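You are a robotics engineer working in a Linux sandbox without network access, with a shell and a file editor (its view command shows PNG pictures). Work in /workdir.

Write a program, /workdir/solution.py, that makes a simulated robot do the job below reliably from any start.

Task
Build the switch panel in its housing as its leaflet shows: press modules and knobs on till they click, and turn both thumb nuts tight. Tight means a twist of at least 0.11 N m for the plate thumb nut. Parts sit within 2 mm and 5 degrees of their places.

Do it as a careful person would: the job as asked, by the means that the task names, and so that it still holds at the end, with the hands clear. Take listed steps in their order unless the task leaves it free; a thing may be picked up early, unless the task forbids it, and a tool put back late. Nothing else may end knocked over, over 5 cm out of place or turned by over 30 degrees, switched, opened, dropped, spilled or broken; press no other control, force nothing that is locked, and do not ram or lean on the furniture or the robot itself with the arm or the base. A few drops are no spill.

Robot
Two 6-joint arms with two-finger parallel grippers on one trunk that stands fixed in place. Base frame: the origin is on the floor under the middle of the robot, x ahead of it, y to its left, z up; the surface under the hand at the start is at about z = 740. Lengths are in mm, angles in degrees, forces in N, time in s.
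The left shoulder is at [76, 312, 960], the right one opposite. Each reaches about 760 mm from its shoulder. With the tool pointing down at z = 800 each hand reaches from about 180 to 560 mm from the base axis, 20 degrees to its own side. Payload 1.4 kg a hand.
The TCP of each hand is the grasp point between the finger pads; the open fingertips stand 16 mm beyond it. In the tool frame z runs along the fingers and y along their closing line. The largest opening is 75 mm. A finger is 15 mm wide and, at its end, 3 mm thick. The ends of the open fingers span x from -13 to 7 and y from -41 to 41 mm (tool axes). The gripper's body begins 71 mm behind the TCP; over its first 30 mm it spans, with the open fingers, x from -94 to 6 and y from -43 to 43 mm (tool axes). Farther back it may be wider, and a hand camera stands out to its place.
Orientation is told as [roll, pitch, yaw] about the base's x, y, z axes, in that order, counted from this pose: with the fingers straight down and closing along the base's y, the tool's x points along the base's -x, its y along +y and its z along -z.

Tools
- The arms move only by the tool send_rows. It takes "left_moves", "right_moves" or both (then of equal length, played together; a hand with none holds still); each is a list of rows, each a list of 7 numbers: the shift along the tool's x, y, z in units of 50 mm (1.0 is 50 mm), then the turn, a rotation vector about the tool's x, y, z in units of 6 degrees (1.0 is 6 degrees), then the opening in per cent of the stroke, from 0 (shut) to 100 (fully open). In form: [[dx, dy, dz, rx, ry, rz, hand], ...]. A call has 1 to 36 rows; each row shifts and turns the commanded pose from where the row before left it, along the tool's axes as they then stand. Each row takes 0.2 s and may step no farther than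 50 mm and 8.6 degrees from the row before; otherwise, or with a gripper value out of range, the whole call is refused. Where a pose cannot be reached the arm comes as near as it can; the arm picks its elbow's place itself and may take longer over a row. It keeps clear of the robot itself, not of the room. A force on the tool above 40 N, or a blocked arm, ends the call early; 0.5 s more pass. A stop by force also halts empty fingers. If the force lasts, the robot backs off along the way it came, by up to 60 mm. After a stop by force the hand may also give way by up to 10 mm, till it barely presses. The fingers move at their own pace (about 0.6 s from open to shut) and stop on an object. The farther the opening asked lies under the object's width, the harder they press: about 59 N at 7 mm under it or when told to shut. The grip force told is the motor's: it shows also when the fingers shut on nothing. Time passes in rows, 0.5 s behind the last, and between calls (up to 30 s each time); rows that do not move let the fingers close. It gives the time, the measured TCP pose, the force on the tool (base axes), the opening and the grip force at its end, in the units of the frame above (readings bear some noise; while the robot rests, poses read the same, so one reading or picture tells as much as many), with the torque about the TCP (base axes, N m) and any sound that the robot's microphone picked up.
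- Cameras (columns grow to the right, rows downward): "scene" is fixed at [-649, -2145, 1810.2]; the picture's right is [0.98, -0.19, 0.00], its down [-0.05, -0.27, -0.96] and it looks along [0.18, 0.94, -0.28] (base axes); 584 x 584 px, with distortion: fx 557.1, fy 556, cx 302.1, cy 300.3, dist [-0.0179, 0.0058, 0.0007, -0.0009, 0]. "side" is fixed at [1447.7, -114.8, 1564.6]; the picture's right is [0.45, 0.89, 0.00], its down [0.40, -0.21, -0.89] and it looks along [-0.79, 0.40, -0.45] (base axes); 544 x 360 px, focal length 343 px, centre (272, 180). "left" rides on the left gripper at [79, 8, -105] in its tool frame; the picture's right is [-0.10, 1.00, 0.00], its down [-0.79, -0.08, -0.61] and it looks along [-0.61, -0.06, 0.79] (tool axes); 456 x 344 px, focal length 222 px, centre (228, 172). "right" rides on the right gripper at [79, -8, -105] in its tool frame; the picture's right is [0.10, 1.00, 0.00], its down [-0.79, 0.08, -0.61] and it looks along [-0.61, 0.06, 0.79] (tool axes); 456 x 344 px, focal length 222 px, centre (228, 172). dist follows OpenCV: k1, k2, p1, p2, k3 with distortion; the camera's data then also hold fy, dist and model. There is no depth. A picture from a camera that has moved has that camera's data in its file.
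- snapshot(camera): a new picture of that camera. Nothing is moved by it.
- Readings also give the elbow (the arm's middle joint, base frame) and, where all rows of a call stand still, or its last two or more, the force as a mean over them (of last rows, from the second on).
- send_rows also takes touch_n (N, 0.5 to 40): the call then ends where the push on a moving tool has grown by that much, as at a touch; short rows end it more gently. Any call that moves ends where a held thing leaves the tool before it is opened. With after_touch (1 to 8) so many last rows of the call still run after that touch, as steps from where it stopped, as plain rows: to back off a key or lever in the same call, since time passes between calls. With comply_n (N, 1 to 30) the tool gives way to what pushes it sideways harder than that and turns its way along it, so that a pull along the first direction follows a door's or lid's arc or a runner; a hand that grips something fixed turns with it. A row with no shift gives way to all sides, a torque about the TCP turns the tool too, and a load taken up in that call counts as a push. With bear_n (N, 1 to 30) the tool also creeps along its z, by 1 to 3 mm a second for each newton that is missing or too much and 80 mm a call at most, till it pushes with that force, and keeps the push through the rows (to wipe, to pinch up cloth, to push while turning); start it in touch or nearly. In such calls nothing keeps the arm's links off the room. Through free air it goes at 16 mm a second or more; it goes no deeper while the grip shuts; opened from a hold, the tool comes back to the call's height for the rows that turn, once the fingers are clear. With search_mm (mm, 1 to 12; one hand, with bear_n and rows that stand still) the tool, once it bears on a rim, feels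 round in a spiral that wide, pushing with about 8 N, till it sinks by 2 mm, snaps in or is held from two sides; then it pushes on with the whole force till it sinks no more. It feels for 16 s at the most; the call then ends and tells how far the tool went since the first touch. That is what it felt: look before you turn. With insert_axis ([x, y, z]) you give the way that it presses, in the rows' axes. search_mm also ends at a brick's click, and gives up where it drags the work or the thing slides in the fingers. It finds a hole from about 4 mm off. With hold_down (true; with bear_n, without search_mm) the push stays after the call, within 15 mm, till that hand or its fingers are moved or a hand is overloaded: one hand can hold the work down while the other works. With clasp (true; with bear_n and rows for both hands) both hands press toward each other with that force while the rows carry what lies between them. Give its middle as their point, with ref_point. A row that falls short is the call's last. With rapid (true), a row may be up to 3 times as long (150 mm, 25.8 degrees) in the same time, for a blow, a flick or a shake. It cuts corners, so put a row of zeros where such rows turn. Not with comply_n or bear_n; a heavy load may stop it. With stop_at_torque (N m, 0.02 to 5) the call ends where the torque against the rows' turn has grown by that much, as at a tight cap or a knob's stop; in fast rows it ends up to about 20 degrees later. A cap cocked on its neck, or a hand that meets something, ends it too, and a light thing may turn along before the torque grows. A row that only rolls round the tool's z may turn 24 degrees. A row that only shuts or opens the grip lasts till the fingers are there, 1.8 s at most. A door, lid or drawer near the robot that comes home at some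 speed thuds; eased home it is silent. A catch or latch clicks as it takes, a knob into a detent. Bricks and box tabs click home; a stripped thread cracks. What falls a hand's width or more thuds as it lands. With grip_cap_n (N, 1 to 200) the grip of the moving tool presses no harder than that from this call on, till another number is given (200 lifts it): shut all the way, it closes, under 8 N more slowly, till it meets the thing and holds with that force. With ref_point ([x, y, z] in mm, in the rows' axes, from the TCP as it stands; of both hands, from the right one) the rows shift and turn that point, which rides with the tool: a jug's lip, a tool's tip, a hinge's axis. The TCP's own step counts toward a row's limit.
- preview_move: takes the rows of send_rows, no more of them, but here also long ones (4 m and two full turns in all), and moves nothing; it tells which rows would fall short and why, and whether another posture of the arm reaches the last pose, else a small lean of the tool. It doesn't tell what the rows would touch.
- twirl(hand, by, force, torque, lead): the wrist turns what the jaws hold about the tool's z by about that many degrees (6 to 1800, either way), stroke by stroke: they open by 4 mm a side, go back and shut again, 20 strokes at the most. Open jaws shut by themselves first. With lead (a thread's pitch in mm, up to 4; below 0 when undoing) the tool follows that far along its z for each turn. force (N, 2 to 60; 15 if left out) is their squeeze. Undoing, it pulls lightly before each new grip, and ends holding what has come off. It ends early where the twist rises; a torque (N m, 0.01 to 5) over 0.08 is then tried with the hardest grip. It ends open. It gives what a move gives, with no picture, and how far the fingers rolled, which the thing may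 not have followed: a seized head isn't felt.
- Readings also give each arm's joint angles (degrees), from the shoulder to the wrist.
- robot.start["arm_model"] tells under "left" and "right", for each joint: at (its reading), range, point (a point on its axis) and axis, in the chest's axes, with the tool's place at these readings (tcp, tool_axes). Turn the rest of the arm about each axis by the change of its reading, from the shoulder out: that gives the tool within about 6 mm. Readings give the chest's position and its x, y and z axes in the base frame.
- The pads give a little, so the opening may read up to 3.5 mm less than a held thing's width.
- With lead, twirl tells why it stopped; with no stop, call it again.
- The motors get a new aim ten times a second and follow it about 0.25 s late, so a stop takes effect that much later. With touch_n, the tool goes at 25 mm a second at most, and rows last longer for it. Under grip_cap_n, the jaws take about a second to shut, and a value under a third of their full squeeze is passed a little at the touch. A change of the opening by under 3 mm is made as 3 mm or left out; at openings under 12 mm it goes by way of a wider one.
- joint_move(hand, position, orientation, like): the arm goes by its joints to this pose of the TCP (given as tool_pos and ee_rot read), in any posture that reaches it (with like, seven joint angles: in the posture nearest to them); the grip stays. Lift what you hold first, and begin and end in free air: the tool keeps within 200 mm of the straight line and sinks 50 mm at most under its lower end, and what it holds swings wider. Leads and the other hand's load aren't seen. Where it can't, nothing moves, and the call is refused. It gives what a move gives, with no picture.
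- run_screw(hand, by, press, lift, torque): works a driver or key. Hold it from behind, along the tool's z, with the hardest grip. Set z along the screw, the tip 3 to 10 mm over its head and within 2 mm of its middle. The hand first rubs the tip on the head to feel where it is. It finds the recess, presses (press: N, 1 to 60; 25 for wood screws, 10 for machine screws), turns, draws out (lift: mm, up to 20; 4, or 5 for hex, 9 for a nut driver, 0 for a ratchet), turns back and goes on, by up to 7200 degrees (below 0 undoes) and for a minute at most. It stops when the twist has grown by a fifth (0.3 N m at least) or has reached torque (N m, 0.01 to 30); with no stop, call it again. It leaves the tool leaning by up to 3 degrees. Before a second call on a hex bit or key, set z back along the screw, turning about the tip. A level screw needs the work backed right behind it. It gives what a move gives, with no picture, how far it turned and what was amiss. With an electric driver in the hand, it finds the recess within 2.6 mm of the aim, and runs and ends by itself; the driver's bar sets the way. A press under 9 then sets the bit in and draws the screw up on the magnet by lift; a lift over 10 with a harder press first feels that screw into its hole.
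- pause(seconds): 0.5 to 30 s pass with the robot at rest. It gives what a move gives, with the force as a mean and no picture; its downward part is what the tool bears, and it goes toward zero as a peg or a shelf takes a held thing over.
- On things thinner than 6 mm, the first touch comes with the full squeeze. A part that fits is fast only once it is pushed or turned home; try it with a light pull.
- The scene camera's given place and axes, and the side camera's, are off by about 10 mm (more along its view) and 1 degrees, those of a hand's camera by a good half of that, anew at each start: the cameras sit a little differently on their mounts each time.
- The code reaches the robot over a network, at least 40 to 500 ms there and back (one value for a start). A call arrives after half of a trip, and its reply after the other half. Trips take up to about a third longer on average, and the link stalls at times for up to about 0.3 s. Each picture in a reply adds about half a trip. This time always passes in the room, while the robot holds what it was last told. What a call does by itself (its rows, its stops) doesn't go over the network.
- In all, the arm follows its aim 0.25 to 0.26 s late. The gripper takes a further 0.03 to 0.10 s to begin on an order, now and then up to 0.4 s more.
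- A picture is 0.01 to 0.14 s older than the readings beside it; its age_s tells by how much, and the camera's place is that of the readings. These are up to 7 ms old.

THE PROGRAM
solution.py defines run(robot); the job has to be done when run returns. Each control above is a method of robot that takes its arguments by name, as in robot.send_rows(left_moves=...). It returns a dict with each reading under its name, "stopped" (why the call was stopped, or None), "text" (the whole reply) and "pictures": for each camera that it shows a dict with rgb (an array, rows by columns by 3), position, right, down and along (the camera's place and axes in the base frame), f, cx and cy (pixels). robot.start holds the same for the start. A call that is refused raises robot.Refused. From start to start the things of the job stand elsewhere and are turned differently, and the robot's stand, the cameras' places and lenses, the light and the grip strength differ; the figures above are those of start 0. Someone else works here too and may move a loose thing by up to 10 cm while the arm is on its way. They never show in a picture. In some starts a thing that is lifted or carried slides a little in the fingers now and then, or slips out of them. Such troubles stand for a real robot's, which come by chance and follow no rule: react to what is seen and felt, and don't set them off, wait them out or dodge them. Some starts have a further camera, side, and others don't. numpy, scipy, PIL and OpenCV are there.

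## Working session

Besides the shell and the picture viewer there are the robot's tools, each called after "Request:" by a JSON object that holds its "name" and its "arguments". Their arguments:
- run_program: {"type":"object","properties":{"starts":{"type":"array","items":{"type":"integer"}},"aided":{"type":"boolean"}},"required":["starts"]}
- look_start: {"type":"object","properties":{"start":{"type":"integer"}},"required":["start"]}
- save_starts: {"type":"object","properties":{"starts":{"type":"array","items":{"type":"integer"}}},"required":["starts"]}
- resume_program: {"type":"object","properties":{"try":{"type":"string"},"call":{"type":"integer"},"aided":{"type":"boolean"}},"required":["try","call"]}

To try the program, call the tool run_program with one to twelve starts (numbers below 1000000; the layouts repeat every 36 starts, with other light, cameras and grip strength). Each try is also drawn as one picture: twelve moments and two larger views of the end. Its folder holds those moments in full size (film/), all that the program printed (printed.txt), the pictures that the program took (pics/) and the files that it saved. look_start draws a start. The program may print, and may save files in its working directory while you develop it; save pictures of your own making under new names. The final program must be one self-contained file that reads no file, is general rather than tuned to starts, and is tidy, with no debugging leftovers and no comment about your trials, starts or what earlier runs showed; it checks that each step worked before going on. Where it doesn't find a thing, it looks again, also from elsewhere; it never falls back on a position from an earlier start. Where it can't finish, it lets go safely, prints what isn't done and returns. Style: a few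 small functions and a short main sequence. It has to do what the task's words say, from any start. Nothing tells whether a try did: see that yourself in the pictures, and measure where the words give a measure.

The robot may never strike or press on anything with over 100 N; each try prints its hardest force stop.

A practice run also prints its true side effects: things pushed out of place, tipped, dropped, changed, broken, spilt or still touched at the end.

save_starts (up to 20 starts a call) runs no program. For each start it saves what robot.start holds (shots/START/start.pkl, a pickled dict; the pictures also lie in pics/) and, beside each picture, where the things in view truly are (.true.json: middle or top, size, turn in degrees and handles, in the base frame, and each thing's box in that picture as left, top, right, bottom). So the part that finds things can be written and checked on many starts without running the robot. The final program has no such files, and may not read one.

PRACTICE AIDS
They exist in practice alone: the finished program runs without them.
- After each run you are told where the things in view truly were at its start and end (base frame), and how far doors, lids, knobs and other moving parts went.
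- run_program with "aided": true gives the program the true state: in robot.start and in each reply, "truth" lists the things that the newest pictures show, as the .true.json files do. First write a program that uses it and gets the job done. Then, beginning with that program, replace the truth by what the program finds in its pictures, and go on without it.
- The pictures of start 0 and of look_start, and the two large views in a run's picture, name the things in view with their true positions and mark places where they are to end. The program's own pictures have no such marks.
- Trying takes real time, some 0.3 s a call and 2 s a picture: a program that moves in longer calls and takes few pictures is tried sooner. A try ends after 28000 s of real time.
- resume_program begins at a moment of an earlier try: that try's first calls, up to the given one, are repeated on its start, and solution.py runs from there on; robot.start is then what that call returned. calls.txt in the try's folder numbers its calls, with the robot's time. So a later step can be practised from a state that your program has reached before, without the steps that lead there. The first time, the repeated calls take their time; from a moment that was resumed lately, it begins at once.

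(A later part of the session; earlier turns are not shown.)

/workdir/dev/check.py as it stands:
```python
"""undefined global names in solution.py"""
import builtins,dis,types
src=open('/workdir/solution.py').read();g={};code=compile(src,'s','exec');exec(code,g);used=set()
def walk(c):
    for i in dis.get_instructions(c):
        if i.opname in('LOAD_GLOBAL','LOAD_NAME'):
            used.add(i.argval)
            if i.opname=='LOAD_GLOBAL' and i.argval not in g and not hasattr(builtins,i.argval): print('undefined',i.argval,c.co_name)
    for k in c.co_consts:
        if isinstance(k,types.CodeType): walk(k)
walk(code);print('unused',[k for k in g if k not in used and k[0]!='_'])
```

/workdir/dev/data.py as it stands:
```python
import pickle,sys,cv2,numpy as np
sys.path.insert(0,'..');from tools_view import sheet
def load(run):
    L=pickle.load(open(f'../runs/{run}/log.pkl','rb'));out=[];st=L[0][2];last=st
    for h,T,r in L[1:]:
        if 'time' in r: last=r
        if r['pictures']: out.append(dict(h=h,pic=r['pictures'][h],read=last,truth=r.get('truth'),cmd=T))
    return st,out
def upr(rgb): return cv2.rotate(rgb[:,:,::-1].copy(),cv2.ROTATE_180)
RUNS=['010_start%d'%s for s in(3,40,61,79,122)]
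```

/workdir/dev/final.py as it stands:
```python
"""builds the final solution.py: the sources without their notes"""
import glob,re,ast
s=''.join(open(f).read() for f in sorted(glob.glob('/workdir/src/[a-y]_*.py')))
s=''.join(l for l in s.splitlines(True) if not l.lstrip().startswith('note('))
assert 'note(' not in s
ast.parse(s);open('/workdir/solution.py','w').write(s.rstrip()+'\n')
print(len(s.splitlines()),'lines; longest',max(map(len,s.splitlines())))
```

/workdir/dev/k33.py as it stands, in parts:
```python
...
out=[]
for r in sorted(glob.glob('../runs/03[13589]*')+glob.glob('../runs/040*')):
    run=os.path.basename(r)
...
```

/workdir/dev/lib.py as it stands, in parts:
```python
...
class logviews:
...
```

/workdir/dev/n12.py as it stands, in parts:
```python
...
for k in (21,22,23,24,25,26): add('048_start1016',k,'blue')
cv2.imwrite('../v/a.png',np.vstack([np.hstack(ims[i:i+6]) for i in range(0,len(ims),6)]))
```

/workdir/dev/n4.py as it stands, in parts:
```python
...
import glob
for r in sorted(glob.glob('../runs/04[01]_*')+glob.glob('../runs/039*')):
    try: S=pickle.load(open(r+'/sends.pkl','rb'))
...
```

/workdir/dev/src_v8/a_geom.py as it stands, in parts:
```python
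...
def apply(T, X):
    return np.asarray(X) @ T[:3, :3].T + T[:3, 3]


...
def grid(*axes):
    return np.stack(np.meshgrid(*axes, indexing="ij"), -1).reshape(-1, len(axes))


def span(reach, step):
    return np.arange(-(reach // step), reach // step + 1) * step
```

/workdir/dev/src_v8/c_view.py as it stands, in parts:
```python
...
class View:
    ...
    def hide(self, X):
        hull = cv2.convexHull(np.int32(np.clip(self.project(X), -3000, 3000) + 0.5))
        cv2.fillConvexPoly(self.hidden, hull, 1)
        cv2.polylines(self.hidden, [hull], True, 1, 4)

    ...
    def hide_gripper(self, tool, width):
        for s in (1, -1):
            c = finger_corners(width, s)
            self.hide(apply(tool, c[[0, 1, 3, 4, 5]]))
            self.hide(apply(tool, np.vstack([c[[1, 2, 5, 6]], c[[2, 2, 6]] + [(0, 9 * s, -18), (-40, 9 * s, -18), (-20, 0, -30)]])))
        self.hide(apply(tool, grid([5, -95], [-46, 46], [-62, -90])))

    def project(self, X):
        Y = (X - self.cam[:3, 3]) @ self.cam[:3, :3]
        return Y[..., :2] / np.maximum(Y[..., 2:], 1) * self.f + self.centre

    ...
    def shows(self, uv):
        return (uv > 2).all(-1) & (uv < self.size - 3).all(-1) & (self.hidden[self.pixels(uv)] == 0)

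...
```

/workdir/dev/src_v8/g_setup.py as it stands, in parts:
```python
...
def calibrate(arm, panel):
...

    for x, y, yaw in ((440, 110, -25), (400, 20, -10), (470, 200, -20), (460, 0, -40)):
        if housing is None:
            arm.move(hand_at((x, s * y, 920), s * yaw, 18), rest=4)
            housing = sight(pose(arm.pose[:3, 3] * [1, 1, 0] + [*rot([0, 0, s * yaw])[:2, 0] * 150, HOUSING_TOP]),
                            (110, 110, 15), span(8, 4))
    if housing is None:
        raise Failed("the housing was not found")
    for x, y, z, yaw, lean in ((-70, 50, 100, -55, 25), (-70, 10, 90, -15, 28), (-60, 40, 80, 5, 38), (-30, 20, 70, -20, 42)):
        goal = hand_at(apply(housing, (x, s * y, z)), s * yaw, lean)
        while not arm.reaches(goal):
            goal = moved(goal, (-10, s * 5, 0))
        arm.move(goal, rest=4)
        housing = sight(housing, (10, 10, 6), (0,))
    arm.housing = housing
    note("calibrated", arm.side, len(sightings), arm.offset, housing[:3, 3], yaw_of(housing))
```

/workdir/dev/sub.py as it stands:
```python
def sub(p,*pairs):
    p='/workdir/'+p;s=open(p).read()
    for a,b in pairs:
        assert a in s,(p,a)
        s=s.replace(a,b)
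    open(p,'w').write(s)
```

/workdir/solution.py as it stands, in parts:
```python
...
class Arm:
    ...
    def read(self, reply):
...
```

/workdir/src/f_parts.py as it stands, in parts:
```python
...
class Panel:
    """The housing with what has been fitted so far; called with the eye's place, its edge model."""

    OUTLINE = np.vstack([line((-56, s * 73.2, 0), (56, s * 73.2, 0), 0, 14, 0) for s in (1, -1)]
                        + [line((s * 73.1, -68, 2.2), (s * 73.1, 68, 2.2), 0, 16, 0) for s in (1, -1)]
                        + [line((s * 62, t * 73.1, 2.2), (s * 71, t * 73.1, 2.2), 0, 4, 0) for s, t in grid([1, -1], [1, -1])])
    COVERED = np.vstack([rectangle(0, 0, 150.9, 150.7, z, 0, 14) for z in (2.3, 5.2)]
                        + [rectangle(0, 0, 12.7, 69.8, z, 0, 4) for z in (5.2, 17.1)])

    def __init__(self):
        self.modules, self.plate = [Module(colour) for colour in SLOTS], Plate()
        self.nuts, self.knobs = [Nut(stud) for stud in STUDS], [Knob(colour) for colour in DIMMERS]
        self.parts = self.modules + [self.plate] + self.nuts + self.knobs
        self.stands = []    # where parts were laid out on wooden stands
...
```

```bash
cd /workdir/runs; ls | tail -2; grep "TW\|UNDO\|BEFORE\|tight\|STOP" $(ls -d 05* | tail -1)/notes.txt | cut -c1-130 | tail -90
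```

```text
050_start3039
051_start3039
1057   5 TW 0.15 [([560.0, 90.0, 795.0], 113.0)]
1059   5 TW 0.11 [([560.0, 90.0, 795.0], 92.0)]
1061   5 TW 0.11 [([560.0, 90.0, 795.0], 72.0)]
1064   5 TW 0.18 [([560.0, 90.0, 795.0], 51.0)]
1077   5 TW 0.10 [([560.0, 90.0, 795.0], 23.0)]
1079   5 TW 0.12 [([560.0, 90.0, 795.0], 2.0)]
1082   5 TW 0.12 [([560.0, 90.0, 795.0], -18.0)]
1084   5 TW 0.17 [([560.0, 90.0, 795.0], -39.0)]
1097   5 TW 0.28 [([560.0, 90.0, 794.0], -66.0)]
1100   5 TW 0.43 [([560.0, 90.0, 794.0], -80.0)]
1102   5 STOP stopped in row 7 (left hand): the held thing left the tool; the commanded pose is now the measured one [-0.7 0.1 0.1
1116   5 TW 0.18 [([560.0, 90.0, 794.0], -82.0)]
1118   5 TW 0.34 [([560.0, 90.0, 794.0], -83.0)]
1118   5  tight [1. 1.2 1.2 1.7 2.8 4.3 1.8 3.4]
1137   6 BEFORE [([560.0, 90.0, 794.0], -83.0)]
1141   6 UNDO -35 -0.32 16.60 [([560.0, 90.0, 794.0], -83.0)]
1143   6 UNDO -30 -0.40 16.70 [([560.0, 90.0, 794.0], -81.0)]
1145   6 UNDO -25 -0.36 16.70 [([560.0, 90.0, 794.0], -76.0)]
1146   6 UNDO -20 -0.26 16.70 [([560.0, 90.0, 794.0], -71.0)]
1148   6 UNDO -15 -0.22 16.70 [([560.0, 90.0, 794.0], -65.0)]
1150   6 UNDO -10 -0.18 16.70 [([560.0, 90.0, 794.0], -60.0)]
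1152   6 UNDO -5 -0.12 16.70 [([560.0, 90.0, 795.0], -54.0)]
1153   6 UNDO 0 -0.13 16.70 [([560.0, 90.0, 795.0], -49.0)]
1155   6 UNDO 5 -0.13 16.70 [([560.0, 90.0, 795.0], -44.0)]
1157   6 UNDO 10 -0.15 16.70 [([560.0, 90.0, 795.0], -39.0)]
1158   6 UNDO 15 -0.13 16.70 [([560.0, 90.0, 795.0], -34.0)]
1160   6 UNDO 20 -0.13 16.70 [([560.0, 90.0, 795.0], -28.0)]
1162   6 UNDO 25 -0.15 16.60 [([560.0, 90.0, 795.0], -23.0)]
1163   6 UNDO 30 -0.10 16.60 [([560.0, 90.0, 795.0], -18.0)]
1165   6 UNDO 35 -0.15 16.60 [([560.0, 90.0, 795.0], -13.0)]
1166   6 UNDO 40 -0.15 16.60 [([560.0, 90.0, 795.0], -7.0)]
1176   6 BEFORE [([560.0, 90.0, 795.0], -7.0)]
1180   6 UNDO -35 -0.13 17.40 [([560.0, 90.0, 795.0], -1.0)]
1181   6 UNDO -30 -0.15 16.80 [([560.0, 90.0, 795.0], 11.0)]
1183   6 UNDO -25 -0.14 16.70 [([560.0, 90.0, 795.0], 16.0)]
1185   6 UNDO -20 -0.15 16.70 [([560.0, 90.0, 795.0], 21.0)]
1186   6 UNDO -15 -0.11 16.70 [([560.0, 90.0, 795.0], 26.0)]
1188   6 UNDO -10 -0.13 16.70 [([560.0, 90.0, 795.0], 32.0)]
1190   6 UNDO -5 -0.14 16.70 [([560.0, 90.0, 795.0], 37.0)]
1191   6 UNDO 0 -0.13 16.70 [([560.0, 90.0, 795.0], 42.0)]
1193   6 UNDO 5 -0.12 16.70 [([560.0, 90.0, 795.0], 47.0)]
1195   6 UNDO 10 -0.18 16.70 [([560.0, 90.0, 795.0], 52.0)]
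1196   6 UNDO 15 -0.14 16.70 [([560.0, 90.0, 795.0], 57.0)]
1199   6 UNDO 20 -0.13 16.60 [([560.0, 90.0, 795.0], 63.0)]
1200   6 UNDO 25 -0.12 16.60 [([560.0, 90.0, 795.0], 68.0)]
1202   6 UNDO 30 -0.18 16.60 [([560.0, 90.0, 795.0], 73.0)]
1204   6 UNDO 35 -0.12 16.60 [([560.0, 90.0, 795.0], 78.0)]
1205   6 UNDO 40 -0.15 16.60 [([560.0, 90.0, 795.0], 83.0)]
1215   6 BEFORE [([560.0, 90.0, 795.0], 83.0)]
1218   6 UNDO -35 -0.11 16.80 [([560.0, 90.0, 795.0], 95.0)]
1220   6 UNDO -30 -0.15 16.70 [([560.0, 90.0, 795.0], 101.0)]
1222   6 UNDO -25 -0.12 16.70 [([560.0, 90.0, 795.0], 106.0)]
1224   6 UNDO -20 -0.11 16.70 [([560.0, 90.0, 795.0], 111.0)]
1225   6 UNDO -15 -0.13 16.70 [([560.0, 90.0, 795.0], 116.0)]
1227   6 UNDO -10 -0.13 16.70 [([560.0, 90.0, 795.0], 122.0)]
1229   6 UNDO -5 -0.12 16.70 [([560.0, 90.0, 795.0], 127.0)]
1230   6 UNDO 0 -0.14 16.70 [([560.0, 90.0, 795.0], 132.0)]
1232   6 UNDO 5 -0.11 16.70 [([560.0, 90.0, 795.0], 137.0)]
1234   6 UNDO 10 -0.13 16.70 [([560.0, 90.0, 795.0], 142.0)]
1235   6 UNDO 15 -0.16 16.70 [([560.0, 90.0, 795.0], 148.0)]
1237   6 UNDO 20 -0.13 16.70 [([560.0, 90.0, 795.0], 152.0)]
1239   6 UNDO 25 -0.13 16.60 [([560.0, 90.0, 795.0], 158.0)]
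1241   6 UNDO 30 -0.16 16.60 [([560.0, 90.0, 795.0], 163.0)]
1242   6 UNDO 35 -0.19 16.60 [([560.0, 90.0, 795.0], 168.0)]
1244   6 UNDO 40 -0.12 16.60 [([560.0, 90.0, 795.0], 173.0)]
```

```bash
cd /workdir/dev; python final.py; python check.py; cat > lint.py <<'E'
import ast
src=open('/workdir/solution.py').read();tree=ast.parse(src)
for f in ast.walk(tree):
    if isinstance(f,ast.FunctionDef):
        stored={n.id for n in ast.walk(f) if isinstance(n,ast.Name) and isinstance(n.ctx,ast.Store)}
        used={n.id for n in ast.walk(f) if isinstance(n,ast.Name) and isinstance(n.ctx,ast.Load)}
        args={a.arg for a in f.args.args}
        u=(stored|args)-used-{'_','self'}
        if u: print(f.name,u)
        if f.end_lineno-f.lineno>26: print('long',f.name,f.end_lineno-f.lineno)
stored={n.attr for n in ast.walk(tree) if isinstance(n,ast.Attribute) and isinstance(n.ctx,ast.Store)}
used={n.attr for n in ast.walk(tree) if isinstance(n,ast.Attribute) and isinstance(n.ctx,ast.Load)}
print('attrs never read',stored-used)
for i,l in enumerate(src.splitlines(),1):
    if len(l)>124: print(i,len(l),l.strip()[:70])
E
python lint.py; grep -n "open(\|pickle\|truth\|note\|print(\|#" ../solution.py | cut -c1-150
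```

```text
1453 lines; longest 132
unused ['run']
long approach 28
stir {'panel'}
click_home {'panel'}
lay_down {'panel'}
long screw_down 28
long send 27
way_up {'view', 'T'}
edges {'eye'}
edges {'eye'}
model {'eye'}
attrs never read set()
207 132 self.hide(apply(tool, np.vstack([c[[1, 2, 5, 6]], c[[2, 2, 6]] + [(0, 
799 127 + [line((s * 62, t * 73.1, 2.2), (s * 71, t * 73.1, 2.2), 0, 4, 0) for
874 126 for x, y, z, yaw, lean in ((-70, 50, 100, -55, 25), (-70, 10, 90, -15,
27:# ---------------------------------------------------------------- geometry
87:# ---------------------------------------------------------------- edge models
88:# An edge model has one row a sample: point, tangent, and which side is brighter (0: either).
179:# ---------------------------------------------------------------- pictures
301:# ---------------------------------------------------------------- arms
307:    STIFFNESS = np.array([80, 80, 80, 10, 10, 10]) * 1000 * np.pi / 180    # N mm a degree
316:        self.limits[0, 1] = 63    # farther in, the trunk is in the way
517:# ---------------------------------------------------------------- finding things
539:    reach = norm(places[:, None, :2] - [(76, 312), (76, -312)], axis=2).min(1)    # from the nearer shoulder
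581:# ---------------------------------------------------------------- the parts
582:# The housing's origin is the middle of its top face; each part's is the middle of its underside.
807:        self.stands = []    # where parts were laid out on wooden stands
825:# ---------------------------------------------------------------- calibration
883:# ---------------------------------------------------------------- looking for parts
986:# ---------------------------------------------------------------- picking
988:ROOM = [(0, 0, 310, 1000, 0, 905), (0, 0, 3000, 3000, 0, BENCH + 1)]    # the robot's crossbeam, the bench
1203:# ---------------------------------------------------------------- fitting
1399:        if not holds(arm, nut):    # a hard grip can squeeze the fingers off the nut
1428:# ---------------------------------------------------------------- the job
1452:        print(f"Stopped: {problem}. Not fitted:", ", ".join(part.name for part in panel.parts if not part.fitted))
```

```bash
cd /workdir/dev; cat > /tmp/ed.py <<'E'
import sys;sys.path.insert(0,'/workdir/dev')
from sub import sub as S
def sub(p,a,b): S('src/'+p+'.py',(a,b))
sub('c_view','''            self.hide(apply(tool, np.vstack([c[[1, 2, 5, 6]], c[[2, 2, 6]] + [(0, 9 * s, -18), (-40, 9 * s, -18), (-20, 0, -30)]])))
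''','''            root = c[[2, 2, 6]] + [(0, 9 * s, -18), (-40, 9 * s, -18), (-20, 0, -30)]
            self.hide(apply(tool, np.vstack([c[[1, 2, 5, 6]], root])))
''')
sub('f_parts','''(s * 71, t * 73.1, 2.2), 0, 4, 0) for s, t in grid([1, -1], [1, -1])])''','''(s * 71, t * 73.1, 2.2), 0, 4, 0)
                           for s, t in grid([1, -1], [1, -1])])''')
sub('g_setup','''(-70, 10, 90, -15, 28), (-60, 40, 80, 5, 38)''','''(-70, 10, 90, -15, 28),
                               (-60, 40, 80, 5, 38)''')
E
python /tmp/ed.py; python final.py; python check.py; python lint.py | tail -3
cat > n14.py <<'E'
from lib import *
ims=[]
for d in sorted(glob.glob('../runs/049*')+glob.glob('../runs/041*')+glob.glob('../runs/040*')+glob.glob('../runs/039*')):
    V=logviews(d[8:]);best=None
    for k in range(min(len(V),70)):
        v=V[k];H=v.d['housing']
        if H is None: continue
        X=apply(H,grid([135],span(130,26),np.arange(-30,110,20)));uv=v.project(X)
        s=v.shows(uv).mean()+0.0005*np.ptp(uv[:,0])
        if best is None or s>best[0]: best=(s,v,H)
    s,v,H=best
    Y,Z=np.meshgrid(np.linspace(170,-170,360),np.linspace(130,-50,190))
    uv=v.project(apply(H,np.stack([135+0.25*(Z+43),Y,Z],-1)))
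    im=cv2.remap(np.uint8(v.rgb[:,:,::-1]),np.float32(uv),None,cv2.INTER_CUBIC);cv2.putText(im,str(int(d[-4:])%36),(3,16),0,.6,(0,255,255),2);ims.append(im)
while len(ims)%5: ims.append(ims[0]*0)
cv2.imwrite('../v/a.png',np.vstack([np.hstack(ims[i:i+5]) for i in range(0,len(ims),5)]))
E
python n14.py
```

```text
1456 lines; longest 123
unused ['run']
edges {'eye'}
model {'eye'}
attrs never read set()
```

View /workdir/v/a.png

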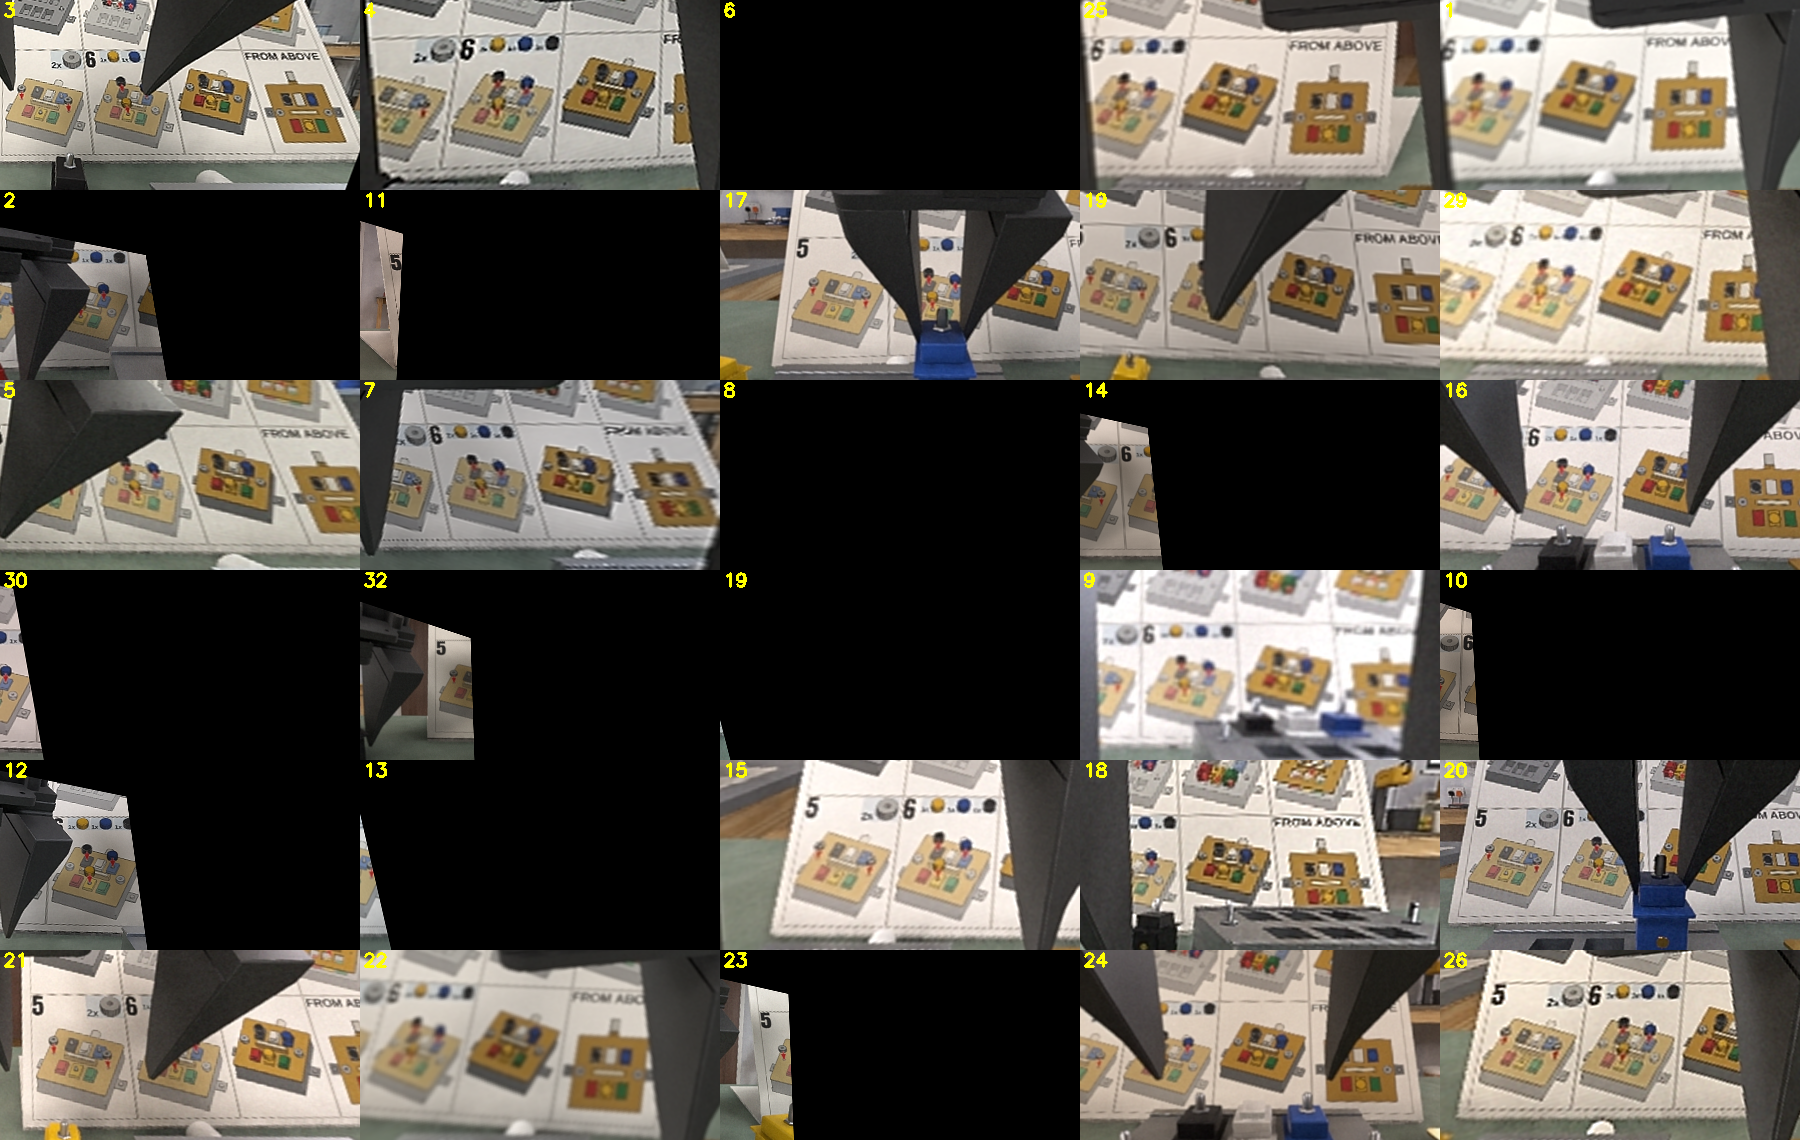

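```bash
cd /workdir; cp solution.py dev/final_v1.py; md5sum solution.py; tail -28 solution.py
```

```text
bea2ec42bc88d0146522de41004d4a31  solution.py


# ---------------------------------------------------------------- the job

def withdraw(arms, panel):
    """Puts back a part that is still held and takes both hands clear."""
    part = next((part for part in panel.parts if not part.fitted), None)
    for arm in arms:
        with suppress(Failed, Slipped, arm.robot.Refused):
            if arm.held is not None:
                set_down(arm, part, facing(arm, part, part.place))
        with suppress(Failed, Slipped, arm.robot.Refused):
            arm.jaws(arm.width + 8)
            park(arm)


def run(robot):
    arms, panel = [Arm(robot, "left"), Arm(robot, "right")], Panel()
    try:
        for arm in reversed(arms):
            calibrate(sole(arms, arm), panel)
            survey(arm, panel, panel.parts)
        panel.stands = [part.place for part in panel.parts if part.stand and part.score > 0]
        for part in panel.parts:
            fit(arms, panel, part)
    except (Failed, robot.Refused) as problem:
        print(f"Stopped: {problem}. Not fitted:", ", ".join(part.name for part in panel.parts if not part.fitted))
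    withdraw(arms, panel)
```

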